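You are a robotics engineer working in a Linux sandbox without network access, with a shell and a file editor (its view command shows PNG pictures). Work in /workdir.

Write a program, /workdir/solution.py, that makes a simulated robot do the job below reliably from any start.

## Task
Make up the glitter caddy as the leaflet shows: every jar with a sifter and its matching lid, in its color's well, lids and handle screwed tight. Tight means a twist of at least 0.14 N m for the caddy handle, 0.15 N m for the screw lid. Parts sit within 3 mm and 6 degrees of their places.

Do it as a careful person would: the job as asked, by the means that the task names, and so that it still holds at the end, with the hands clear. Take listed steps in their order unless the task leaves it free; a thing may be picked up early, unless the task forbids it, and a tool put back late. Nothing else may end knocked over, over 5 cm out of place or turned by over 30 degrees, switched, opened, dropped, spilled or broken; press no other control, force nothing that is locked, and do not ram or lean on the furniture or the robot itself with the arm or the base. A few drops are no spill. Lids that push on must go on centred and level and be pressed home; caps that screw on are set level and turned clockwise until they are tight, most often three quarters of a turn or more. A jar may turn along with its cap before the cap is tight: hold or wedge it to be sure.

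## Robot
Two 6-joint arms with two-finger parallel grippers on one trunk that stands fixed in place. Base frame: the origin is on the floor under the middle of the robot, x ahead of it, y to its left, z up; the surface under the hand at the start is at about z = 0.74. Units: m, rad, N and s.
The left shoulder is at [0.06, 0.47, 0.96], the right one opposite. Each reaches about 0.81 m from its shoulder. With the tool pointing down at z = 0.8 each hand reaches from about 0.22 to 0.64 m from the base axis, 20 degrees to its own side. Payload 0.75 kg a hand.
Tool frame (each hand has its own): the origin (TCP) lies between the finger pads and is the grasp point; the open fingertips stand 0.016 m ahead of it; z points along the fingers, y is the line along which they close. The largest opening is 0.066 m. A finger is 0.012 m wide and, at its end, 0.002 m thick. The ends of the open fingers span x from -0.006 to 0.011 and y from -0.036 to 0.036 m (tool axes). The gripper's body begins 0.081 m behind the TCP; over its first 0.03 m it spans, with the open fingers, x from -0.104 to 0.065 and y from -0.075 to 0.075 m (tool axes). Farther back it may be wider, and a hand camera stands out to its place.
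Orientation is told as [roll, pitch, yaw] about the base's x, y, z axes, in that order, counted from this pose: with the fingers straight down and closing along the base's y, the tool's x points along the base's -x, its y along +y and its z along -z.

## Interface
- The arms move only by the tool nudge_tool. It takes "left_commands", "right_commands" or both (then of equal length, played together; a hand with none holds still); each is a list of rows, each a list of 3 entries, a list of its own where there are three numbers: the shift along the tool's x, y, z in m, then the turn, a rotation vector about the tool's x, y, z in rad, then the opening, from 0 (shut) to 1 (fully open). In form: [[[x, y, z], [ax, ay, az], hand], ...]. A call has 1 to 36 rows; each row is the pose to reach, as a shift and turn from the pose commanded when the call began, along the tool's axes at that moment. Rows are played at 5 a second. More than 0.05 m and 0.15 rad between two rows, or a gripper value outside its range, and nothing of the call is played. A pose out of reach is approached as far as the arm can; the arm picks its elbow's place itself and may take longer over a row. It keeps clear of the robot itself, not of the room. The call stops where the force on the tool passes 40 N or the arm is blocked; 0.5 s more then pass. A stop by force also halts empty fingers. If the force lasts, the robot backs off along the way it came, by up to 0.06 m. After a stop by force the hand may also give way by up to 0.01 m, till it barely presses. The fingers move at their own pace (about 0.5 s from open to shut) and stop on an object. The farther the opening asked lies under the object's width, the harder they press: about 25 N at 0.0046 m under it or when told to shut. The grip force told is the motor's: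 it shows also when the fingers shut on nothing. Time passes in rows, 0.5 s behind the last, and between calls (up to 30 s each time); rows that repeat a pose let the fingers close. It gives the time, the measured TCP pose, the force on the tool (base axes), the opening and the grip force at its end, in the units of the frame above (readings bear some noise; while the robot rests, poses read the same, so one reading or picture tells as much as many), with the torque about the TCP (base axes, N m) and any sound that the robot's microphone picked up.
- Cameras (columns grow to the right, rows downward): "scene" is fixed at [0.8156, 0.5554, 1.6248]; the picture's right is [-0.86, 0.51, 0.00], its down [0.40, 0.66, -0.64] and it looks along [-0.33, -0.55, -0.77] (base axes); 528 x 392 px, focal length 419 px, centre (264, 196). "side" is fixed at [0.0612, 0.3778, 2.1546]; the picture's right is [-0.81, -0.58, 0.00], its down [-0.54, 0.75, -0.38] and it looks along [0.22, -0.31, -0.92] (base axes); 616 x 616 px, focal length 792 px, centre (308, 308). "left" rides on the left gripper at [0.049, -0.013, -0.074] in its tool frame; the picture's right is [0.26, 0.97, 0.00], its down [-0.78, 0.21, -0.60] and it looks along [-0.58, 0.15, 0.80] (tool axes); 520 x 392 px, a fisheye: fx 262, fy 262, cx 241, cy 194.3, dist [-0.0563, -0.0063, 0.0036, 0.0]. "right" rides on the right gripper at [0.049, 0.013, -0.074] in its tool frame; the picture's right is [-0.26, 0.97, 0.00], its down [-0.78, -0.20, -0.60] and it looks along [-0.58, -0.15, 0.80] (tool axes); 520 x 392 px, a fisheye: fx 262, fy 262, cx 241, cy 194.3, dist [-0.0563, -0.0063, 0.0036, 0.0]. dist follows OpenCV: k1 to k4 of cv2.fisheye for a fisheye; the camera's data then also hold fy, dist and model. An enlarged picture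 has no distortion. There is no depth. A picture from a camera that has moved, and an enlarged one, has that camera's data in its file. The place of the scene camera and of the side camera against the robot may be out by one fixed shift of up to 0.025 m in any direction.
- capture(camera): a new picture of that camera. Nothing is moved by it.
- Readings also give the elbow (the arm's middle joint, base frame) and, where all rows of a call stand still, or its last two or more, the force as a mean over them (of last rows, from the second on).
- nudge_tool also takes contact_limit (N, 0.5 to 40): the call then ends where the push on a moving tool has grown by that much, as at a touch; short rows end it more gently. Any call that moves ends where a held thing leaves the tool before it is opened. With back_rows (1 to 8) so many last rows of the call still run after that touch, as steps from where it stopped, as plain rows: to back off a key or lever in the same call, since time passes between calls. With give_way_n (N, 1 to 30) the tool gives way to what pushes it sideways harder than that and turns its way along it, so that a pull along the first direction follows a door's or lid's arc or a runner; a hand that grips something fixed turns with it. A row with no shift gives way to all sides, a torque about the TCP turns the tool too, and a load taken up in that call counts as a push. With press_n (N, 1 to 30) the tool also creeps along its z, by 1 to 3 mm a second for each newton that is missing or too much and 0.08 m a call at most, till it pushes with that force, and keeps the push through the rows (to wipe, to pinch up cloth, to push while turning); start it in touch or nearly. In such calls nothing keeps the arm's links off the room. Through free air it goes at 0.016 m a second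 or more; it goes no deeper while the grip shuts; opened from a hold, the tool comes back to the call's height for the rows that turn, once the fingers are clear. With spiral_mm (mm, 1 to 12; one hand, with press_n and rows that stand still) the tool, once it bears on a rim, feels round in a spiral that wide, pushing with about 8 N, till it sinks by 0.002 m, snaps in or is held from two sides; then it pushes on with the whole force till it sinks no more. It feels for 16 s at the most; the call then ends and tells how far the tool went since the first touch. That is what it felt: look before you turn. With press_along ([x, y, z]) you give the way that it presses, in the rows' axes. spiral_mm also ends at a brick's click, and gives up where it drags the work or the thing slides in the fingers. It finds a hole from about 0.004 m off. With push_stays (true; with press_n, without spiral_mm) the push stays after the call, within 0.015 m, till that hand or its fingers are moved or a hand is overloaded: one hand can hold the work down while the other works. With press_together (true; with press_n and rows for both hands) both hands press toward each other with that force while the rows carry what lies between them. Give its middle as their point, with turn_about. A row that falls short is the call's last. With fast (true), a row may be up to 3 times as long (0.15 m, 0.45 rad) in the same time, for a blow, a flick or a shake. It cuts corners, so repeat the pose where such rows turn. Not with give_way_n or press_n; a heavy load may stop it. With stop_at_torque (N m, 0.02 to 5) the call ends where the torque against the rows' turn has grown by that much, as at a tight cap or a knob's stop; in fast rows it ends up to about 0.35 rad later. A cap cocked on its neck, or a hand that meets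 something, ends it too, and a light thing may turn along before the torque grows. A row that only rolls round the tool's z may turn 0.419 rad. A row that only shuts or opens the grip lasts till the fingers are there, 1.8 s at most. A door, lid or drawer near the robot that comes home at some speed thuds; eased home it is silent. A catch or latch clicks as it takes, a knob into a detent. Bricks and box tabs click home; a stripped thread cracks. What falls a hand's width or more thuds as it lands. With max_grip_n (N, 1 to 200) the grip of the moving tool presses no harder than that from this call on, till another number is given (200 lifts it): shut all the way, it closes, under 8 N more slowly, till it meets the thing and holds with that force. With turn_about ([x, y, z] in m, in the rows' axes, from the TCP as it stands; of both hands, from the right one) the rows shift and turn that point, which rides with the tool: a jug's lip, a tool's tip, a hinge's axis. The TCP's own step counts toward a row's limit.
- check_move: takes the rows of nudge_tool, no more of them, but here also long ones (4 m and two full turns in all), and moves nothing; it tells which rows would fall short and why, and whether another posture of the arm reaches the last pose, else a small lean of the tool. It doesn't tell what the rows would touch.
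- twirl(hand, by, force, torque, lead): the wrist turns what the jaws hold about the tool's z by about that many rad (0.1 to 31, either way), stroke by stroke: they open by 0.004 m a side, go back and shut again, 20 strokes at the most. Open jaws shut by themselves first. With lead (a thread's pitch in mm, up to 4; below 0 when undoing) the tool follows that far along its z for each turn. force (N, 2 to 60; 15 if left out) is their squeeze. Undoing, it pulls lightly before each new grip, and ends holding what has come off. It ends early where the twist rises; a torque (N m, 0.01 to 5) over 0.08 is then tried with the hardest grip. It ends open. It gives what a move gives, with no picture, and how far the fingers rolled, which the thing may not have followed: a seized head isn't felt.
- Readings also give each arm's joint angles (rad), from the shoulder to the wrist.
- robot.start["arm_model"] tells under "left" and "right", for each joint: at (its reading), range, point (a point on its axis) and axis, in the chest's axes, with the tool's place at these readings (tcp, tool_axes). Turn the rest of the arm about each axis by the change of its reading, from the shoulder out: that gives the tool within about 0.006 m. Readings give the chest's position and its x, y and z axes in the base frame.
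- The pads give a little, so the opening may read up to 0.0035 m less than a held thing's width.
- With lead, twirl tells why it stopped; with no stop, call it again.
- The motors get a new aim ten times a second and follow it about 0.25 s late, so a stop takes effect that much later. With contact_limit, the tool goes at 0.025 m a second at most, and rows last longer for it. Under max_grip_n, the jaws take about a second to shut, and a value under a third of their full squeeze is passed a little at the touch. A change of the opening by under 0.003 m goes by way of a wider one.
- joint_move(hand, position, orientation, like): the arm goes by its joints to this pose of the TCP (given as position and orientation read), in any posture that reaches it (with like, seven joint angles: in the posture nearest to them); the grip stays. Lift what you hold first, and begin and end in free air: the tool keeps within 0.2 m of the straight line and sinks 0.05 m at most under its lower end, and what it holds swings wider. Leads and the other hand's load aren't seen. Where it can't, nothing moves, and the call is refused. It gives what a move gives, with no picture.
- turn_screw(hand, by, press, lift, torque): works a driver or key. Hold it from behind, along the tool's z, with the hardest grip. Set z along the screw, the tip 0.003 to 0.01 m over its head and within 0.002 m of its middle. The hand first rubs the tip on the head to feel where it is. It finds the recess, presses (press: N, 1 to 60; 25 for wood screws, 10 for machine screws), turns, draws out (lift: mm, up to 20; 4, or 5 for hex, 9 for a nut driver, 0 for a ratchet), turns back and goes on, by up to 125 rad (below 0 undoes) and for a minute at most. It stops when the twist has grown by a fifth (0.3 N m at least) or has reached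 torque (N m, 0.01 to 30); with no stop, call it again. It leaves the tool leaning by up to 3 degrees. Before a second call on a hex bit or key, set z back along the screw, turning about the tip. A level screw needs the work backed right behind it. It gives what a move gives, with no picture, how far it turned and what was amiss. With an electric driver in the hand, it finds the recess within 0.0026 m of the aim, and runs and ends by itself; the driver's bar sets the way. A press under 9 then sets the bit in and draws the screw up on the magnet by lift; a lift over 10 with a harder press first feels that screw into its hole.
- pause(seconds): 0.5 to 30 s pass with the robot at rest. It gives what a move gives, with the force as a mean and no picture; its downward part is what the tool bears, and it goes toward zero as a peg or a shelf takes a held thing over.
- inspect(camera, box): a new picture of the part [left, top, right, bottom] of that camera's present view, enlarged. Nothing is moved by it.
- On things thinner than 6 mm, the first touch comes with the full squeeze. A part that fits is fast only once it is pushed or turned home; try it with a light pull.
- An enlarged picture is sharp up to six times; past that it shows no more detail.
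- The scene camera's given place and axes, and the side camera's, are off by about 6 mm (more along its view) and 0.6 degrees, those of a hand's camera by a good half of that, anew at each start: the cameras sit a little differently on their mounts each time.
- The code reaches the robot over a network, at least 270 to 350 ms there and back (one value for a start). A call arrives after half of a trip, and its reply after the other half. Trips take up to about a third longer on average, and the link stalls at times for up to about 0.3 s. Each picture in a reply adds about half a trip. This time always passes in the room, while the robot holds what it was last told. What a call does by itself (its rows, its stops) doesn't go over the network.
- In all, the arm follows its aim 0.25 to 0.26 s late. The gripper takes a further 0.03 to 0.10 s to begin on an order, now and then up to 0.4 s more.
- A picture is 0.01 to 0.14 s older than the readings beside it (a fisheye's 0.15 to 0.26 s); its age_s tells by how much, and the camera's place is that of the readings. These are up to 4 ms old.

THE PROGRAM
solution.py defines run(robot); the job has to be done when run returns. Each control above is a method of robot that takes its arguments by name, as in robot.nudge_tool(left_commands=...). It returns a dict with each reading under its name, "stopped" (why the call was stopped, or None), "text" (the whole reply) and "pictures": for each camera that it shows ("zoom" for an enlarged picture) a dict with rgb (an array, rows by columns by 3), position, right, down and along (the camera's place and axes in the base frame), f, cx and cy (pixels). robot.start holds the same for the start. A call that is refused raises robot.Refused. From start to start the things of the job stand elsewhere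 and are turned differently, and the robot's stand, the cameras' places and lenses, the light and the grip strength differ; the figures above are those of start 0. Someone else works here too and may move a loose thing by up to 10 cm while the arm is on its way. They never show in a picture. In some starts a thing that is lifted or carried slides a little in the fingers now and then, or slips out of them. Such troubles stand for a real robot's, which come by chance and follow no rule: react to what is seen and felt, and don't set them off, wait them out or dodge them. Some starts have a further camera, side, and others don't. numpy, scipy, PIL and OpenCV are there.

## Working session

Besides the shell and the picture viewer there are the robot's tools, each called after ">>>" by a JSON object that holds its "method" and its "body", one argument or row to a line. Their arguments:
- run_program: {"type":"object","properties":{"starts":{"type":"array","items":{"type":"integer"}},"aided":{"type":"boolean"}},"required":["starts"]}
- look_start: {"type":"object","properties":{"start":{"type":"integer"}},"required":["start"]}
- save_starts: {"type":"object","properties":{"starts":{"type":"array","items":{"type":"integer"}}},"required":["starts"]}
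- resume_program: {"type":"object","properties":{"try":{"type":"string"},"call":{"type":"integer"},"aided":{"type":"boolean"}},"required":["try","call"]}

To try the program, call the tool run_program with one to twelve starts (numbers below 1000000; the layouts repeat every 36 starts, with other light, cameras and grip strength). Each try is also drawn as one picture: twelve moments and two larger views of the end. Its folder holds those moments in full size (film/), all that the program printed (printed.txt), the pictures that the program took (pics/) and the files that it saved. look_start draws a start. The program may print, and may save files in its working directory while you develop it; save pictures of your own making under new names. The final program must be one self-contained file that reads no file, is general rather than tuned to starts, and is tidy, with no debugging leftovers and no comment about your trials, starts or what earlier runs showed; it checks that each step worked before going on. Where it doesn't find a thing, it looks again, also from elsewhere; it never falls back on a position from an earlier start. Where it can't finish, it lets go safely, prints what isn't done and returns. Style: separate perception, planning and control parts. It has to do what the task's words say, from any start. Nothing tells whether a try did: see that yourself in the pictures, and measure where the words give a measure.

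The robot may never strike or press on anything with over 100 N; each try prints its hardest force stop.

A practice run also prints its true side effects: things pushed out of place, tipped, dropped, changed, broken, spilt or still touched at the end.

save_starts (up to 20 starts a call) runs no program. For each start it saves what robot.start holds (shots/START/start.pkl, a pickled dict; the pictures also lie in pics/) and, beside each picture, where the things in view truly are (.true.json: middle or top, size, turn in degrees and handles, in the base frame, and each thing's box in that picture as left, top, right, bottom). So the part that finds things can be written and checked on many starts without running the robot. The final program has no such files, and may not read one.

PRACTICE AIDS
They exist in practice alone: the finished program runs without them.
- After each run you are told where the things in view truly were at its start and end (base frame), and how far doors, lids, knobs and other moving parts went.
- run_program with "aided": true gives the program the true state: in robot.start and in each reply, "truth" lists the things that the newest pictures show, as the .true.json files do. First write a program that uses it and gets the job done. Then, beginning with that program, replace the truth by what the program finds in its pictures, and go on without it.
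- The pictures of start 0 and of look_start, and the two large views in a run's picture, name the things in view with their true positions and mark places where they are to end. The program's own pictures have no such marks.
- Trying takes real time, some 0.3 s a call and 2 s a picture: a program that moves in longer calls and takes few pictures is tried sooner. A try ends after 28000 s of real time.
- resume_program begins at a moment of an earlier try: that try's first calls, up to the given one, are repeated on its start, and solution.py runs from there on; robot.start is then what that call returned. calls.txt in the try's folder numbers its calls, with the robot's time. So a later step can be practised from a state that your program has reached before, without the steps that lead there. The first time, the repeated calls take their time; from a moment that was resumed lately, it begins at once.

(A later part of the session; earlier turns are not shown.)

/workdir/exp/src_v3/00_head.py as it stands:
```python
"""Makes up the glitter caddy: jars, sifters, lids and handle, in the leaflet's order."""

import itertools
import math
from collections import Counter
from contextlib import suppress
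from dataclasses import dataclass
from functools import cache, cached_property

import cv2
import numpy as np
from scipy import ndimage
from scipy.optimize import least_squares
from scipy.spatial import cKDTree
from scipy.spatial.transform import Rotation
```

```bash
cd /workdir && wc -l src/*.py && cat build.sh && cat src/00_head.py src/10_geometry.py src/20_parts.py src/22_gripper.py
```

```text
   18 src/00_head.py
  107 src/10_geometry.py
   93 src/20_parts.py
   26 src/22_gripper.py
  103 src/30_view.py
  207 src/32_fit.py
  119 src/36_table.py
   17 src/37_caddy.py
  214 src/38_locate.py
   93 src/44_calibration.py
   86 src/50_chain.py
  278 src/60_plan.py
  207 src/70_arm.py
  154 src/75_scout.py
  238 src/80_work.py
   78 src/90_job.py
 2038 total
#!/bin/sh
cd /workdir; cat src/*.py > solution.py; [ "$1" = final ] || cat tools/spy.py >> solution.py; python -m py_compile solution.py
"""Makes up the glitter caddy: jars, sifters, lids and handle, in the leaflet's order."""

import copy
import itertools
import math
from collections import Counter
from contextlib import suppress
from dataclasses import dataclass
from functools import cache, cached_property

import cv2
import numpy as np
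from scipy import ndimage
from scipy.linalg import block_diag
from scipy.optimize import least_squares
from scipy.spatial import cKDTree
from scipy.spatial.transform import Rotation

# ======================================================================
# Geometry
# ======================================================================

UP = np.array([0.0, 0.0, 1.0])
TOOL_DOWN = np.diag([-1.0, 1.0, -1.0])


def norm(v):
    return float(np.linalg.norm(v))


def unit(v):
    v = np.asarray(v, float)
    return v / np.maximum(np.linalg.norm(v, axis=-1, keepdims=True), 1e-12)


def angle_between(a, b):
    return math.acos(min(1.0, max(-1.0, float(unit(a) @ unit(b)))))


def heading(angle):
    """Level unit vector(s) at this angle from the x axis."""
    return np.stack([np.cos(angle), np.sin(angle), np.zeros_like(angle, float)], -1)


def circle(count):
    return heading(np.arange(count) * 2 * math.pi / count)


def level(v):
    return np.asarray(v) * [1.0, 1.0, 0.0]


def leaning(tilt, direction):
    return math.cos(tilt) * UP + math.sin(tilt) * unit(direction)


def bearing(v):
    return math.atan2(v[1], v[0])


def rotation(vector):
    return cv2.Rodrigues(np.asarray(vector, float))[0]


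def rotation_vector(matrix):
    return Rotation.from_matrix(matrix).as_rotvec()


def rotation_onto(a, b):
    """The smallest rotation that turns direction a into direction b."""
    axis = np.cross(a, b)
    if norm(axis) < 1e-9:
        axis = np.cross(a, [0.6, 0.8, 0.0])
    return rotation(unit(axis) * angle_between(a, b))


class Pose:
    """A rigid transform with rotation R and position p."""

    def __init__(self, R=None, p=(0.0, 0.0, 0.0)):
        self.R = np.eye(3) if R is None else np.asarray(R, float)
        self.p = np.array(p, float)

    @classmethod
    def along(cls, axis, p):
        return cls(rotation_onto(UP, unit(axis)), p)

    @property
    def z(self):
        return self.R[:, 2]

    def __matmul__(self, other):
        if isinstance(other, Pose):
            return Pose(self.R @ other.R, self.R @ other.p + self.p)
        return np.asarray(other, float) @ self.R.T + self.p

    def inverse(self):
        return Pose(self.R.T, -self.R.T @ self.p)

    def shifted(self, shift):
        return Pose(self.R, self.p + shift)

    def raised(self, height):
        return self.shifted(UP * height)

    def stepped(self, step):
        """This pose after a shift and a turn (six numbers) in its own axes."""
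        return self @ Pose(rotation(step[3:]), step[:3])

    def step_to(self, other):
        relative = self.inverse() @ other
        return np.r_[relative.p, rotation_vector(relative.R)]

    def toward(self, other, share):
        return self.stepped(self.step_to(other) * share)

    def turned_about(self, point, R):
        return Pose(R @ self.R, point + R @ (self.p - point))


def tool_axes(yaw, pitch=0.0):
    """Fingers down, facing along yaw, with their tips swung that way by pitch."""
    return rotation([0, 0, yaw]) @ rotation([0, -pitch, 0]) @ TOOL_DOWN


# ======================================================================
# The parts
# ======================================================================

COLOURS = ("pink", "gold", "green", "blue", "purple")  # anticlockwise round the caddy

WELL_CIRCLE = 0.062
RING_RADIUS, RING_HEIGHT = 0.0315, 0.0015
CADDY_HEIGHT = 0.022
CADDY_RADIUS = 0.100


def well_centre(colour):
    """Middle of a well's mouth in the caddy's frame, whose origin is at the stud's root."""
    return WELL_CIRCLE * heading(2 * math.pi * COLOURS.index(colour) / 5)


class Shape:
    """A solid of revolution about z with its origin at half height, given in millimetres.

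    body is its outer profile, paint that of what shows its colour and marks are further
    visible circles, all as (radius, height over the foot). Most of its colour is seen at
    the height bulk, the pads take it at the height grip, and in its place its middle
    stands at the height seat over the origin of what carries it."""

    def __init__(self, name, body, paint=None, marks=(), bulk=0, grip=0, seat=0):
        self.name = name
        self.length = body[-1][1] / 1000
        self.body, self.paint, self.marks = (np.reshape(profile, (-1, 2)) / 1000 - [0, self.length / 2]
                                             for profile in (body, paint or body, marks))
        self.radius = self.body[:, 0].max()
        self.bulk, self.grip = bulk / 1000 - self.length / 2, grip / 1000 - self.length / 2
        self.seat = seat / 1000

    def depth(self, axis):
        """How far its lowest point lies under its middle."""
        return float(np.max(self.body @ [norm(axis[:2]), -axis[2]]))

    @cache
    def skin(self, spacing):
        """Points all over its surface."""
        profile = np.r_[[[0, -self.length / 2]], self.body, [[0, self.length / 2]]]
        section = np.concatenate([np.linspace(a, b, 2 + int(norm(b - a) / spacing))[1:] for a, b in zip(profile, profile[1:])])
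        return np.concatenate([radius * circle(1 + int(2 * math.pi * radius / spacing)) + height * UP for radius, height in section])


JAR = Shape("jar", [(22.5, 0), (22.5, 41), (18, 44), (18, 56)],
            paint=[(20.8, 2.7), (20.8, 40.5), (15.8, 44.2), (15.8, 47.1)],
            marks=[(22.2, 0), (22.5, 20), (22.5, 36), (18.6, 44.6), (15.9, 56)], bulk=24, grip=31, seat=12)
SIFTER = Shape("sifter", [(14.5, 0), (14.5, 5.5), (18, 5.6), (18, 15.4)], marks=[(1.6, 15.7)], bulk=13, grip=14.5, seat=30)
LID = Shape("lid", [(23, 0), (23, 22)], paint=[(22.6, 0), (22.6, 21.5)], bulk=16, grip=13, seat=29)
HANDLE = Shape("handle", [(10, 0), (10, 11), (6.8, 27), (6.8, 79.5), (16.7, 91.5), (16.7, 104), (8, 112)],
               bulk=98, grip=98, seat=56)
STUD = Shape("stud", [(4, 0), (4, 12)], grip=11.5)
PETAL = Shape("petal", [(38, 0), (38, 22)])


@dataclass(eq=False)
class Part:
    shape: Shape
    paint: str
    well: str = None  # the colour of the well that it belongs to
    pose: Pose = None  # None while it has to be looked for
    placed: bool = False
    done: bool = False
    last_spot: np.ndarray = None

    def __str__(self):
        return f"{self.shape.name} for the {self.well} well" if self.well else self.shape.name

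    @property
    def spot(self):
        return self.pose @ (UP * self.shape.bulk)

    @property
    def ends(self):
        return self.pose @ np.outer([-0.5, 0.5], UP * self.shape.length)

    @property
    def cloud(self):
        return self.pose @ self.shape.skin(0.002)

    @property
    def whereabouts(self):
        return self.spot if self.pose else self.last_spot

    def lose(self):
        self.last_spot, self.pose, self.placed, self.done = self.spot, None, False, False

    def edges(self, eye):
        return shape_edges(self.shape, self.paint, eye)


# ======================================================================
# The gripper
# ======================================================================

FULL_GAP = 0.066
PAD = np.array([0.0, 0.0, 0.009])  # where the pads' ends bear, in the tool's frame


def finger_skins(gap):
    """Points on each of the two fingers, in the tool's frame."""
    z = np.array([16.5, 10, 3, -5, -14, -24, -38, -55])
    back, front, thickness = (np.interp(-z, [-16.5, 38, 55], sizes) for sizes in ([-5, -22, -26], [7, 24, 27], [2.5, 22, 22]))
    return np.array([np.concatenate([np.c_[x, side * (gap * 500 + depth * thickness), z]
                                     for x in (back, (back + front) / 2, front) for depth in (0, 1)]) for side in (-1, 1)]) / 1000


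@cache
def gripper_points(gap):
    """Points on the gripper's skin, with a margin round its body."""
    rail = itertools.product((-25, 0, 25), range(-80, 81, 16), (-74, -105))
    camera = itertools.product((40, 70), (-25, 0, 25), (-64, -90))
    housing = itertools.product((-115, -95, -75, -55, -35), (-36, -12, 12, 36), (-99, -150))
    wrist = itertools.product((-35, 35), (-35, 0, 35), (-150, -200))
    return np.concatenate([*finger_skins(gap), np.array([*rail, *camera, *housing, *wrist]) / 1000])
```

```bash
cd /workdir && cat src/38_locate.py src/50_chain.py
```

```text
# ======================================================================
# Perception: where a part is
# ======================================================================

SEEN = {JAR: 0.38, SIFTER: 0.52, LID: 0.63, HANDLE: 0.42}  # the least support of a loose part
PLAIN = {JAR: 0.6, SIFTER: 0.7, LID: 0.74, HANDLE: 0.55}  # with this much, nothing else is tried
SEATED = {JAR: 0.34, SIFTER: 0.72, LID: 0.57, HANDLE: 0.38}  # the least support of a part at its seat
HELD = 0.28  # the least support of a part in the fingers' shade


def views_of(views, spot):
    """The sharpest few of the views that show a spot."""
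    ring = spot + 0.012 * circle(6)
    showing = [view for view in views if view.shows_clearly(view.project(ring)).mean() > 0.6]
    return sorted(showing, key=lambda view: norm(view.pose.p - spot) / view.f)[:4]


def fit_loose(part, views, world, spot):
    """The pose of a loose part near a spot: upright, tilted on the mat's edge, or any other way up."""
    shape, best = part.shape, Fit(Pose(p=spot), 0.0, 0.0)
    rise, covers = 0.028 * world.over_caddy(spot), world.covers(spot, part)

    def refined(pose, tilt):
        fit = fit_edges(views, unhidden(part.edges, pose, covers), pose, freedom(0.005, 0.002, tilt, tilt), (0.007, 0.005, 0.003))
        fit.support -= world.doubt(part, fit.pose)
        return fit

    for tilts, count in (((0.0,), 1), ((0.25, 0.55), 4), ((0.9, 1.55, 2.7, math.pi), 6)) if views else ():
        axes = [leaning(tilt, way) for tilt in tilts for way in circle(1 + round(22 * math.sin(tilt)))]
        starts = [world.rest(part, axis, spot - shape.bulk * axis).raised(1.2 * rise) for axis in axes]
        rough = [search(views, part.edges, start, around(0.016, rise, 0.004), 0.002, 1)[0] for start in starts]
        fits = [refined(pose, 0.15 * (count > 1)) for _, pose in sorted(rough, key=lambda entry: -entry[0])[:count]]
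        best = max([best, *fits], key=lambda fit: fit.worth)
        if best.support > PLAIN[shape] and (count > 1 or not world.on_edge(part, best.pose)):
            break
    return best


def fit_near(views, edges_from, start, spread, steps):
    """The best fit at a pose or, where the pictures say so, at one of the steps away from it."""
    def merit(fit):
        step = np.r_[fit.pose.p - start.p, np.cross(start.z, fit.pose.z)]
        surprise = np.sum(np.linalg.lstsq(np.transpose(spread), step, rcond=None)[0] ** 2)
        return (fit.support - 0.2) * fit.length / max(fits[0].length, 0.05) - 0.008 * min(surprise, 18)

    starts = [start] + [pose for _, pose in search(views, edges_from, start, steps, 0.0006, 4)]
    fits = [fit_edges(views, edges_from, pose, spread, (0.0035, 0.002)) for pose in starts]
    return max(fits, key=merit)


def centred(hold, shape):
    """A part's pose in the tool's frame once the closing fingers have squared it up."""
    axis = unit(hold.z * [1, 0, 1])
    return Pose.along(axis, hold @ (UP * shape.grip) * [1, 0, 1] - shape.grip * axis)


def fit_held(part, view, tool, hold):
    """Where a part sits between the fingers; it may have slid, sunk, or swung about the pads."""
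    start, closing = tool @ hold, tool.R[:, 1]
    shifts = np.c_[tool.R.T, np.zeros((3, 3))] * [[0.0017], [0.0008], [0.0015]]
    turns = np.array([0.06 * closing, (0.05 if part.shape is HANDLE else 0.015) * np.cross(closing, start.z)])
    spread = np.r_[shifts, np.c_[np.cross(turns, start.p - tool @ PAD), turns]]
    sinking = 0.002 * unit(closing * closing[2] - UP)
    slips = lattice((np.r_[np.cross(sinking, closing), 0, 0, 0], -5, 5), (spread[3], -7, 7),
                    (np.r_[sinking, 0, 0, 0], -4, int(min(0.034, 0.75 * part.shape.length) / 0.002)))
    return fit_near([view], part.edges, start, spread, slips)


def unhidden(edges_from, pose, covers):
    """A model's edges without what the covering parts hide of it at about this pose."""
    def edges(eye):
        left = edges_from(eye)
        for cover in covers:
            left = [edge.clear_of(eye, cover.shape, pose.inverse() @ cover.pose) for edge in left]
        return left
    return edges


class World:
    """What is known of the table, the caddy and the parts."""

    def __init__(self):
        self.jars = [Part(JAR, colour, colour) for colour in COLOURS]
        self.sifters = [Part(SIFTER, "white", colour) for colour in COLOURS]
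        self.lids = [Part(LID, colour, colour) for colour in COLOURS]
        self.handle = Part(HANDLE, "brown")
        self.parts = [*self.lids, *self.jars, *self.sifters, self.handle]
        self.caddy = self.mat = None
        self.clutter = np.zeros(Grid.SHAPE)

    @property
    def loose(self):
        return [part for part in self.parts if part.pose and not part.placed]

    def others(self, *without):
        return [part for part in self.parts if part.pose and part not in without]

    def under(self, part):
        """The parts that this one goes on, the lowest first."""
        shapes = {SIFTER: (JAR,), LID: (JAR, SIFTER)}.get(part.shape, ())
        return [other for other in self.parts if other.well == part.well and other.shape in shapes]

    def seat(self, part):
        """Where a part belongs."""
        base = self.caddy @ well_centre(part.well) if part.well else self.caddy.p
        for jar in self.under(part)[:1]:
            base = (jar.pose if jar.placed else self.seat(jar)).p
        return Pose(p=base + UP * part.shape.seat)

    def sits(self, part, slack=0.0):
        """Whether a part is in its place, or at most the slack above it, as far as a picture can tell."""
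        miss = self.seat(part).inverse() @ part.pose
        return norm(miss.p[:2]) < 0.008 and miss.p[2] < slack + (0.006 if part.shape is JAR else 0.0028) and miss.z[2] > 0.994

    def settle(self, part):
        part.pose = Pose(p=[*part.pose.p[:2], self.seat(part).p[2]])
        part.placed = part.done = True

    def is_awkward(self, part):
        """Whether it takes more than one picture to tell how a part lies."""
        return part.pose.z[2] < 0.995 or self.on_edge(part, part.pose) or self.over_caddy(part.pose.p)

    def move_caddy(self, pose):
        for part in self.parts:
            if part.placed:
                part.pose = pose @ self.caddy.inverse() @ part.pose
        self.caddy = pose

    def clouds(self, *without):
        middles = [np.zeros(3), *map(well_centre, COLOURS)]
        caddy = [PETAL.skin(0.002) + middle - UP * CADDY_HEIGHT / 2 for middle in middles]
        caddy += [STUD.skin(0.002) + UP * STUD.length / 2] * (STUD not in without)
        return [self.caddy @ cloud for cloud in caddy] + [part.cloud for part in self.others(*without)]

    def heights(self, *without):
        """The top of the ground, the caddy or a part over each cell."""
        heights, points = self.mat.ground.copy(), np.concatenate(self.clouds(*without))
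        np.maximum.at(heights, Grid.index(points), points[:, 2])
        return heights

    def covers(self, point, *without):
        """The parts near enough to hide something at this point."""
        return [part for part in self.others(*without) if norm(level(part.pose.p - point)) < 0.16]

    def edges(self, part):
        """The edges of a part that its neighbours and, for a jar, its well leave in sight."""
        covers = self.covers(part.pose.p, part, *self.under(part))
        if part.shape is JAR and norm(part.pose.p - self.seat(part).p) < 0.02:
            covers.append(Part(PETAL, None, pose=Pose(p=self.caddy @ well_centre(part.well) - UP * CADDY_HEIGHT / 2)))
        return unhidden(part.edges, part.pose, covers)

    def rest(self, part, axis, point):
        """The pose of a part that stands on the ground with this axis, its middle over the point."""
        shape = part.shape
        low = point + shape.radius * unit(level(axis)) * axis[2] - axis * shape.length / 2 * abs(axis[2])
        return Pose.along(axis, [*point[:2], Grid.at(self.mat.ground, low) + shape.depth(axis)])

    def on_edge(self, part, pose):
        return -part.shape.radius - 0.01 < Grid.at(self.mat.margin, pose.p) < 0.008

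    def doubt(self, part, pose):
        """How much speaks against a part resting at this pose, in terms of support."""
        skin = pose @ part.shape.skin(0.005)
        gap = np.min(skin[:, 2] - Grid.at(self.mat.ground, skin))
        afloat = max(-gap, 0.0 if self.over_caddy(pose.p) else gap)
        overhanging = 0.004 - part.shape.body[0, 0] < Grid.at(self.mat.margin, pose.p) < -0.003
        unsteady = overhanging if pose.z[2] > 0.9999 else not self.on_edge(part, pose)
        return 20 * max(0.0, afloat - 0.005) + 0.04 * unsteady + 0.06 * (pose.z[2] < -0.5)

    def over_caddy(self, point):
        return norm(level(point - self.caddy.p)) < CADDY_RADIUS

    def find_parts(self, views):
        """Forgets the loose parts that the views show to be gone, and looks for all that are missing."""
        for part in self.loose:
            fit = fit_edges(views_of(views, part.spot), self.edges(part), part.pose, freedom(0.002, 0.001), (0.005, 0.003))
            if fit.visible > 0.8 and fit.support < 0.7 * SEEN[part.shape]:
                part.lose()
        missing = [part for part in self.parts if not part.pose]
        spots = find_spots(views, sorted({part.paint for part in missing}), self.caddy.p) if missing else {}

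        @cache
        def fit_at(shape, paint, spot):
            return fit_loose(Part(shape, paint), views_of(views, np.array(spot)), self, np.array(spot))

        for part in missing:
            fits = []
            for spot in self._likely(part, spots[part.paint]):
                fit = fit_at(part.shape, part.paint, tuple(spot))
                if fit.support > SEEN[part.shape] and fit.visible > 0.9 and self._vacant(part, fit.pose.p):
                    fits.append(fit)
                    if fit.support > PLAIN[part.shape] and not self.over_caddy(spot):
                        break
            if fits:
                part.pose = max(fits, key=lambda fit: fit.worth).pose

    def _likely(self, part, spots):
        """The spots worth a closer look; on the caddy only for a part that has gone missing."""
        spots = [spot for spot in spots if self._vacant(part, spot)]
        likely = [spot for spot in spots if not self.over_caddy(spot)][:5 if part.shape is SIFTER else 3]
        if part.last_spot is not None:
            likely += [part.last_spot, *[spot for spot in spots if self.over_caddy(spot)][:3]]
            likely += [self.caddy @ well_centre(part.well) + UP * 0.02] if part.well else []
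        return likely

    def _vacant(self, part, point):
        """Whether a part can be at this point: on the open table or the caddy, and not where another is known to be."""
        in_the_open = (Grid.at(self.mat.openness, point) > (0.1 if part.shape is HANDLE else 0.3)
                       and Grid.at(self.mat.margin, point) > -TABLE_BORDER)
        return ((in_the_open or self.over_caddy(point))
                and all(norm(level(point - other.spot)) > 0.028 for other in self.loose)
                and all(norm(point - other.pose.p) > 0.014 for other in self.others() if other.placed))


# ======================================================================
# Planning: the arm's kinematics
# ======================================================================

class Chain:
    """Waist, shoulder, elbow and a roll-pitch-roll wrist, sized from the robot's own model."""

    TOOL_IN_WRIST = np.array([[0.0, 0.0, 1.0], [0.0, 1.0, 0.0], [-1.0, 0.0, 0.0]])

    def __init__(self, model, chest):
        moving = [0, 1, 3, 4, 5, 6]
        at, points = np.array(model["at"])[moving], np.array(model["point"])[moving]
        upper = points[2] - points[1]
        self.shoulder = points[1] + chest
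        self.upper = norm(upper)
        self.fore = norm(points[4] - points[2])
        self.hand = norm(model["tcp"] - points[4])
        self.handedness = model["axis"][0][2]
        self.crank = math.atan2(upper[2], upper @ heading(self.handedness * at[0])) + at[1]
        self.ends = np.array(model["range"])[moving] + [0.04, -0.04]
        self.limits = self.ends + [0.08, -0.08]
        self.limits[1, 1] = self.ends[1, 1] = self.ends[1, 1] + 0.02
        self.limits[3] = (-1.9, 1.9)
        self.limits[4, 0] = 0.25
        self.wall = -0.65  # the least y that the hand may go to

    def links(self, joints):
        """The tool's pose, and each joint's axis and a point on it."""
        R, axes = np.eye(3), []
        for index, angle in zip((2, 1, 1, 0, 1, 0), joints - [0, 0, math.pi / 2, 0, 0, 0]):
            axes.append(R[:, index])
            R = R @ rotation(np.eye(3)[index] * angle)
        rise = self.crank - joints[1]
        elbow = self.shoulder + self.upper * (math.cos(rise) * heading(joints[0]) + math.sin(rise) * UP)
        wrist = elbow + self.fore * axes[3]
        tool = Pose(R @ self.TOOL_IN_WRIST, wrist + self.hand * axes[5])
        return tool, np.array(axes), np.array([self.shoulder, self.shoulder, elbow, wrist, wrist, wrist])

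    def forward(self, joints):
        return self.links(joints)[0]

    def stretch(self, pose):
        """The wrist's distance from the shoulder, as a share of the arm's length."""
        return norm(pose.p - self.hand * pose.z - self.shoulder) / (self.upper + self.fore)

    def inverse(self, pose):
        """The joint angles for a pose, whether or not they are allowed."""
        x, y, z = pose.p - self.hand * pose.z - self.shoulder
        span = min(math.hypot(x, y, z), self.upper + self.fore - 1e-6)
        at_shoulder = math.acos(min(1.0, (self.upper**2 + span**2 - self.fore**2) / (2 * self.upper * span)))
        at_elbow = math.acos(min(1.0, (self.upper**2 + self.fore**2 - span**2) / (2 * self.upper * self.fore)))
        waist, rise = math.atan2(y, x), math.atan2(z, math.hypot(x, y)) + at_shoulder
        droop = math.pi - at_elbow - rise
        M = (rotation(UP * waist) @ rotation([0, droop, 0])).T @ pose.R @ self.TOOL_IN_WRIST.T
        return np.array([waist, self.crank - rise, droop - self.crank + rise + math.pi / 2,
                         math.atan2(M[1, 0], -M[2, 0]), math.acos(min(1.0, M[0, 0])), math.atan2(M[0, 1], M[0, 2])])

    def is_cramped(self, pose):
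        """Whether the gripper would come too near the wall, the beam that carries the arms, or its own shoulder."""
        x, y, z = (pose @ gripper_points(FULL_GAP) - self.shoulder).T
        beam = np.hypot(np.maximum(x - 0.115, 0), np.maximum(z + 0.14, 0)) < 0.018
        return bool(np.any(beam | ((np.hypot(x, y) < 0.08) & (z < 0.03)) | (y + self.shoulder[1] < self.wall)))

    def reaches(self, pose):
        if not 0.25 < self.stretch(pose) < 0.975 or self.is_cramped(pose):
            return False
        joints = self.inverse(pose)
        return bool(np.all((joints > self.limits[:, 0]) & (joints < self.limits[:, 1])))

    def nearest(self, pose):
        """The pose, drawn in toward the shoulder where it is out of reach."""
        wrist = pose.p - self.hand * pose.z - self.shoulder
        limit = math.sqrt(max((0.975 * (self.upper + self.fore)) ** 2 - wrist[2] ** 2, 0.01))
        return pose.shifted(unit(level(wrist)) * min(0.0, limit - norm(wrist[:2])))

    def line(self, start, end):
        """Joint angles along the straight line between two poses."""
        step = start.step_to(end)
        count = 1 + int(max(norm(step[:3]) / 0.012, norm(step[3:]) / 0.1))
        return [self.inverse(start.toward(end, (i + 1) / count)) for i in range(count)]


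def joint_steps(start, end, step):
    return list(np.linspace(start, end, 2 + int(np.max(np.abs(end - start) / step)))[1:])
```

```bash
cd /workdir && cat src/60_plan.py
```

```text
# ======================================================================
# Planning: grasps, places and paths
# ======================================================================

SCREWING_SIDE, HELPING_SIDE = SIDES = "right", "left"
STATION_REACH = 0.505  # from the screwing arm's shoulder to the caddy's stud
LIFT = 0.06
STAND_OFF = Pose(p=[0.0, 0.0, -0.065])  # from a grasp to where the hand has a last look
SLANTS = np.radians([0, *np.ravel(np.outer([10, 20, 30, 38, 46, 55, 65, 80, 95, 115, 134], [1, -1]))])
SEATING_SLANT = {JAR: np.radians([-21, 39]), SIFTER: np.radians([-21, 21]), LID: (-0.01, 0.01), HANDLE: (-0.01, 0.01)}
ROOM_TO_GRASP, ROOM_TO_LEAVE = 0.009, 0.005
MAKESHIFTS = ((ROOM_TO_GRASP, 0.0, 0.0), (0.004, 0.0, 0.8), (0.004, 0.004, 1.2), (0.004, 0.008, 1.8))  # room, rise, cost


def holding(shape, slant):
    """A part's pose in the tool's frame when the fingers lean against its axis by the slant."""
    R = rotation([0, slant, 0]) @ np.diag([1.0, -1.0, -1.0])
    return Pose(R, PAD - R[:, 2] * shape.grip)


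def open_gap(shape, room):
    return min(FULL_GAP, 2 * (shape.radius + room))


def brought_to(tool, hold, goal):
    """The tool's pose, least changed, in which what it holds has the goal's place and axis."""
    return Pose(rotation_onto((tool @ hold).z, goal.z) @ (tool @ hold).R, goal.p) @ hold.inverse()


class Obstacles:
    """Height maps of all that stands on the table, grown by a margin."""

    def __init__(self, world, *without, across=0.003, above=0.0015):
        self.sure, self.unsure = (cv2.dilate(layer, Grid.disc(across)) + above for layer in (world.heights(*without), world.clutter))

    @classmethod
    def for_travel(cls, world, load):
        """With wide margins, and wherever someone may have pushed a loose part since it was seen."""
        obstacles = cls(world, load, across=0.018, above=0.015)
        for part in world.loose:
            if part is not load:
                near = Grid.distances(part.pose.p) < 0.125
                obstacles.sure[near] = np.maximum(obstacles.sure[near], part.cloud[:, 2].max() + 0.01)
        return obstacles

    def cost(self, points):
        """About 1 for a solid collision; less for a graze, or where clutter only may be."""
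        index, z = Grid.index(points), points[..., 2]
        sure = np.clip((self.sure[index] - z) / 0.004, 0, 1)
        unsure = np.clip((self.unsure[index] - z) / 0.008, 0, 1) * np.interp(z, [0.77, 0.84], [0.8, 0.2])
        return float(sure.max() + unsure.max() + sure.mean() + unsure.mean())


@dataclass
class Stance:
    cost: float
    tool: Pose


def best_stance(chain, pose, hold, gap, obstacles, roll=0.0, failed=()):
    """The best way round a part's axis for the hand to hold it at this pose, if there is one."""
    stances, points = [], gripper_points(gap)
    for turn in np.arange(24) * math.pi / 12:
        tool = pose @ Pose(rotation(UP * turn)) @ hold.inverse()
        if tool.z[2] < 0.1 and all(map(chain.reaches, (tool, tool.raised(LIFT), tool @ STAND_OFF))):
            joints = chain.inverse(tool)
            if abs(joints[5]) < 2.7:
                cloud = tool @ points
                strain = 8 * max(0.0, chain.stretch(tool) - 0.93) + 0.1 * abs(joints[3]) + 0.04 * abs(joints[5] - roll)
                strain += 0.7 * sum(norm(tool.step_to(other) * [10, 10, 10, 1, 1, 1]) < 0.3 for other in failed)
                stances.append(Stance(10 * obstacles.cost(np.r_[cloud, cloud - 0.03 * tool.z]) + strain + (1 + tool.z[2]), tool))
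    return min(stances, key=lambda stance: stance.cost, default=None)


@dataclass
class Grasp(Stance):
    side: str
    slant: float
    hold: Pose
    gap: float


@dataclass
class Transfer:
    """One arm takes a part at the grasp and brings it to the goal."""
    cost: float
    grasp: Grasp
    goal: Pose
    seats: bool


class Planner:
    TOLERABLE = 5.0

    def __init__(self, world, chains):
        self.world, self.chains = world, chains
        self.failed = []  # the grasps that were tried since the last one that held

    def release(self, part, side, hold, goal, obstacles, roll=0.0):
        """How to hold a part at a goal. On the mat it may be let go from a little higher."""
        goal = goal if self.world.over_caddy(goal.p) else goal.raised(0.005)
        return best_stance(self.chains[side], goal, hold, open_gap(part.shape, ROOM_TO_LEAVE), obstacles, roll)

    def grasps(self, part, obstacles):
        """The best grasp for each arm and slant; with a narrower opening or higher up where there is little room."""
        on_a_neck = part.shape is SIFTER and self.world.over_caddy(part.pose.p)  # a full grip would take the jar along
        for (side, chain), slant in itertools.product(self.chains.items(), SLANTS):
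            found = []
            for room, rise, cost in MAKESHIFTS[2 * on_a_neck:]:
                gap = open_gap(part.shape, room)
                stance = best_stance(chain, part.pose.raised(rise), holding(part.shape, slant), gap, obstacles, failed=self.failed)
                if stance:
                    found.append(Grasp(stance.cost + cost, stance.tool, side, slant, stance.tool.inverse() @ part.pose, gap))
                if not stance or stance.cost < 1.3:
                    break
            yield from sorted(found, key=lambda grasp: grasp.cost)[:1]

    def transfer(self, part, keep_out=None):
        """The next move of a part: to its seat if one grasp does it, else to a better spot on the mat.

        With keep_out (points), it only moves away from those."""
        world, others = self.world, Obstacles(self.world, part)
        grasps = list(self.grasps(part, others))

        def options(goal, chosen, extra, obstacles=others):
            for grasp in chosen:
                if release := self.release(part, grasp.side, grasp.hold, goal, obstacles):
                    yield Transfer(grasp.cost + release.cost + 0.5 * abs(grasp.slant) + extra, grasp, goal, seats=not extra)

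        def stages():
            if keep_out is None:
                low, high = SEATING_SLANT[part.shape]
                yield options(world.seat(part), [grasp for grasp in grasps if low < grasp.slant < high], 0.0,
                              Obstacles(world, part, *world.under(part)))
            spots = self._free_spots(part, keep_out)
            for cost, spot in spots:
                yield options(world.rest(part, UP, spot), grasps, 1.5 + cost)
            for cost, spot in spots if part.pose.z[2] < 0.8 else ():
                for side, chain in self.chains.items():
                    outward = unit(level(spot - chain.shoulder))
                    for axis in circle(4) @ rotation(-UP * bearing(outward)):
                        yield options(world.rest(part, axis, spot), [grasp for grasp in grasps if grasp.side == side],
                                      3.0 + cost + abs(axis @ outward) + 2 * (part.pose.z[2] > -0.3))

        found = []
        for count, stage in enumerate(stages()):
            found += stage
            if count % 5 == 0 and any(option.cost < self.TOLERABLE - 2 * option.seats for option in found):
                break
        return min(found, key=lambda option: option.cost, default=None)

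    def put_down(self, part, side, hold):
        """A free spot, upright or else lying, for a part that is in the hand."""
        obstacles = Obstacles(self.world, part)
        for axis in (UP, *circle(4), -UP, part.pose.z):
            for _, spot in self._free_spots(part):
                goal = self.world.rest(part, axis, spot)
                release = self.release(part, side, hold, goal, obstacles)
                if release and release.cost < self.TOLERABLE:
                    return goal
        return None

    def _free_spots(self, part, keep_out=None):
        """Roomy spots on the mat with their costs, those first that the screwing arm reaches best."""
        taken = (self.world.heights(part) > MAT_TOP + 0.002) | (self.world.clutter > 0)
        room = ndimage.distance_transform_edt(~taken) * Grid.CELL
        for point in [self.world.caddy.p] if keep_out is None else keep_out:
            room = np.minimum(room, Grid.distances(point) - CADDY_RADIUS - 0.01)
        reach = Grid.distances(self.chains[SCREWING_SIDE].shoulder)
        costs = 20 * np.maximum(0.06 - room, 0) + 6 * np.maximum(reach - 0.53, 0) + Grid.distances(part.pose.p)
        costs[(room < 0.036) | (self.world.mat.margin < 0.028)] = np.inf
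        spots = []
        while len(spots) < 30 and np.isfinite(costs.min()):
            cell = np.unravel_index(costs.argmin(), costs.shape)
            spots.append((costs[cell], Grid.POINTS[cell]))
            costs[Grid.distances(Grid.POINTS[cell]) < 0.05] = np.inf
        return spots

    def caddy_track(self):
        """Points from the caddy to where one hand reaches every well from straight above."""
        world, helper = self.world, self.chains[HELPING_SIDE]
        allowed = (Grid.distances(self.chains[SCREWING_SIDE].shoulder) < STATION_REACH) & (world.mat.margin > 0.08)
        clear = ndimage.distance_transform_edt(world.clutter == 0) * Grid.CELL

        def cost(track):
            return (norm(level(track[-1] - helper.shoulder)) + 0.02 * len(self.in_the_way(track))
                    + max(0.0, CADDY_RADIUS - Grid.at(world.mat.margin, track[-1]))
                    + 3 * max(0.0, CADDY_RADIUS + 0.01 - Grid.at(clear, track[-1])))

        stations = Grid.POINTS[::2, ::2][allowed[::2, ::2]] + UP * world.caddy.p[2]
        return min((np.linspace(world.caddy.p, station, 8) for station in stations), key=cost)

    def caddy_in_reach(self):
        return norm(level(self.world.caddy.p - self.chains[SCREWING_SIDE].shoulder)) < STATION_REACH + 0.012

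    def in_the_way(self, track):
        def gap(part):
            return np.linalg.norm(level(track[:, None] - [*part.ends, part.pose.p]), axis=2).min() - CADDY_RADIUS - part.shape.radius
        return [part for part in self.world.loose if gap(part) < (0.022 if part.shape is HANDLE else 0.012)]

    def sequence(self):
        """All parts in the leaflet's order, each kind beginning with the well that is hardest to reach.

        The sifters are alike, so those near the helping arm are given the wells near it."""
        world, helper, screwer = self.world, self.chains[HELPING_SIDE].shoulder, self.chains[SCREWING_SIDE].shoulder
        jars = sorted(world.jars, key=lambda jar: -norm(world.seat(jar).p - helper))
        sifters = sorted(world.sifters, key=lambda sifter: -norm(sifter.pose.p - helper) if sifter.pose else 0)
        for sifter, jar in zip(sifters, jars):
            sifter.well = jar.well
        lids = sorted(world.lids, key=lambda lid: -norm(world.caddy @ well_centre(lid.well) - screwer))
        return [*jars, *sifters, *lids, world.handle]


def route(chain, joints, goal, points, obstacles):
    """Joint angles from here to a pose, over what is in the way and no higher than that takes."""
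    start, options = chain.forward(joints), []
    lowest = min(start.p[2], goal.p[2])
    for rise in np.arange(0, 0.3, 0.015):
        first, last = (chain.nearest(pose.raised(max(0.0, lowest + rise - pose.p[2]))) for pose in (start, goal))
        cruise = joint_steps(chain.inverse(first), chain.inverse(last), np.array([0.02, 0.03, 0.04, 0.08, 0.06, 0.15]))
        poses = [chain.forward(step) for step in cruise]
        cost = obstacles.cost(np.array([pose @ points for pose in poses])) + any(map(chain.is_cramped, poses))
        options.append((cost + 0.5 * rise, first, cruise, last))
        if cost == 0:
            break
    _, first, cruise, last = min(options, key=lambda option: option[0])
    return chain.line(start, first) + cruise + chain.line(last, goal)


def is_high(tool):
    """Whether the gripper is above even the tallest part."""
    return (tool @ gripper_points(FULL_GAP))[:, 2].min() > MAT_TOP + HANDLE.length + 0.03


def viewpoint(chain, mount, point, distance, slant=0.2, swing=0.0):
    """A tool pose from which the hand's camera looks down at a point, as nearly as asked as the arm allows."""
    aim = unit(mount.z + 1.2 * UP)
    changes = lattice(([0.05, 0, 0], -8, 20), ([0, 0.3, 0], -4, 4), ([0, 0, 0.03], -2, 4))
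    for tilt, turn, farther in changes[np.argsort(np.linalg.norm(changes * [1, 0.7, 6], axis=1))]:
        R = tool_axes(bearing(point - chain.shoulder) + swing + turn, slant + tilt - angle_between(aim, UP))
        tool = Pose(R, point - R @ (mount.p + (distance + farther) * aim))
        if chain.reaches(tool) and is_high(tool):
            return tool
    return resting_pose(chain)


def resting_pose(chain):
    return Pose(tool_axes(0.0), chain.shoulder + [0.3, 0.0, 0.06])


def peeping_pose(tool, mount, point, height, closeness):
    """The tool, raised by the height and shifted till its camera sees the point past what it holds."""
    camera = tool.raised(height) @ mount
    sight = tool.z + closeness * camera.z
    return tool.raised(height).shifted(point - camera.p - sight * (point - camera.p)[2] / sight[2])


def calibration_postures(eye, point, count):
    """Postures, high over everything, whose views of a point tell most about an arm's errors."""
    chain, mount, options = eye.chain, eye.mount, []
    for pitch, lean, roll, distance in itertools.product((0, 0.35, 0.7, 1.0), (-0.35, 0, 0.35),
                                                         (-1.6, -0.8, 0, 0.8, 1.6), (0.22, 0.26, 0.3, 0.36)):
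        R = tool_axes(bearing(point - chain.shoulder), pitch) @ rotation([lean, 0, 0]) @ rotation([0, 0, roll])
        tool = Pose(R, point - R @ (mount.p + distance * unit(mount.z + 0.6 * UP)))
        steep = unit((tool @ mount).p - point)[2] > 0.6
        if steep and is_high(tool) and chain.reaches(tool) and tool.p[0] < point[0] + 0.02:
            joints = chain.inverse(tool)
            gains = np.c_[eye.sensitivity(joints, point) * HandEye.SPREAD, np.diag([0.05, 0.05, 0.05, 0, 0, 0.1])]
            gains /= SIGHTING_NOISE[:, None]
            options.append((joints, gains.T @ gains))
    known, postures = np.eye(18), []
    while options and len(postures) < count:
        joints, gain = options.pop(int(np.argmax([np.linalg.slogdet(known + option[1])[1] for option in options])))
        known = known + gain
        postures.append(joints)
    return sorted(postures, key=lambda joints: joints[5])
```

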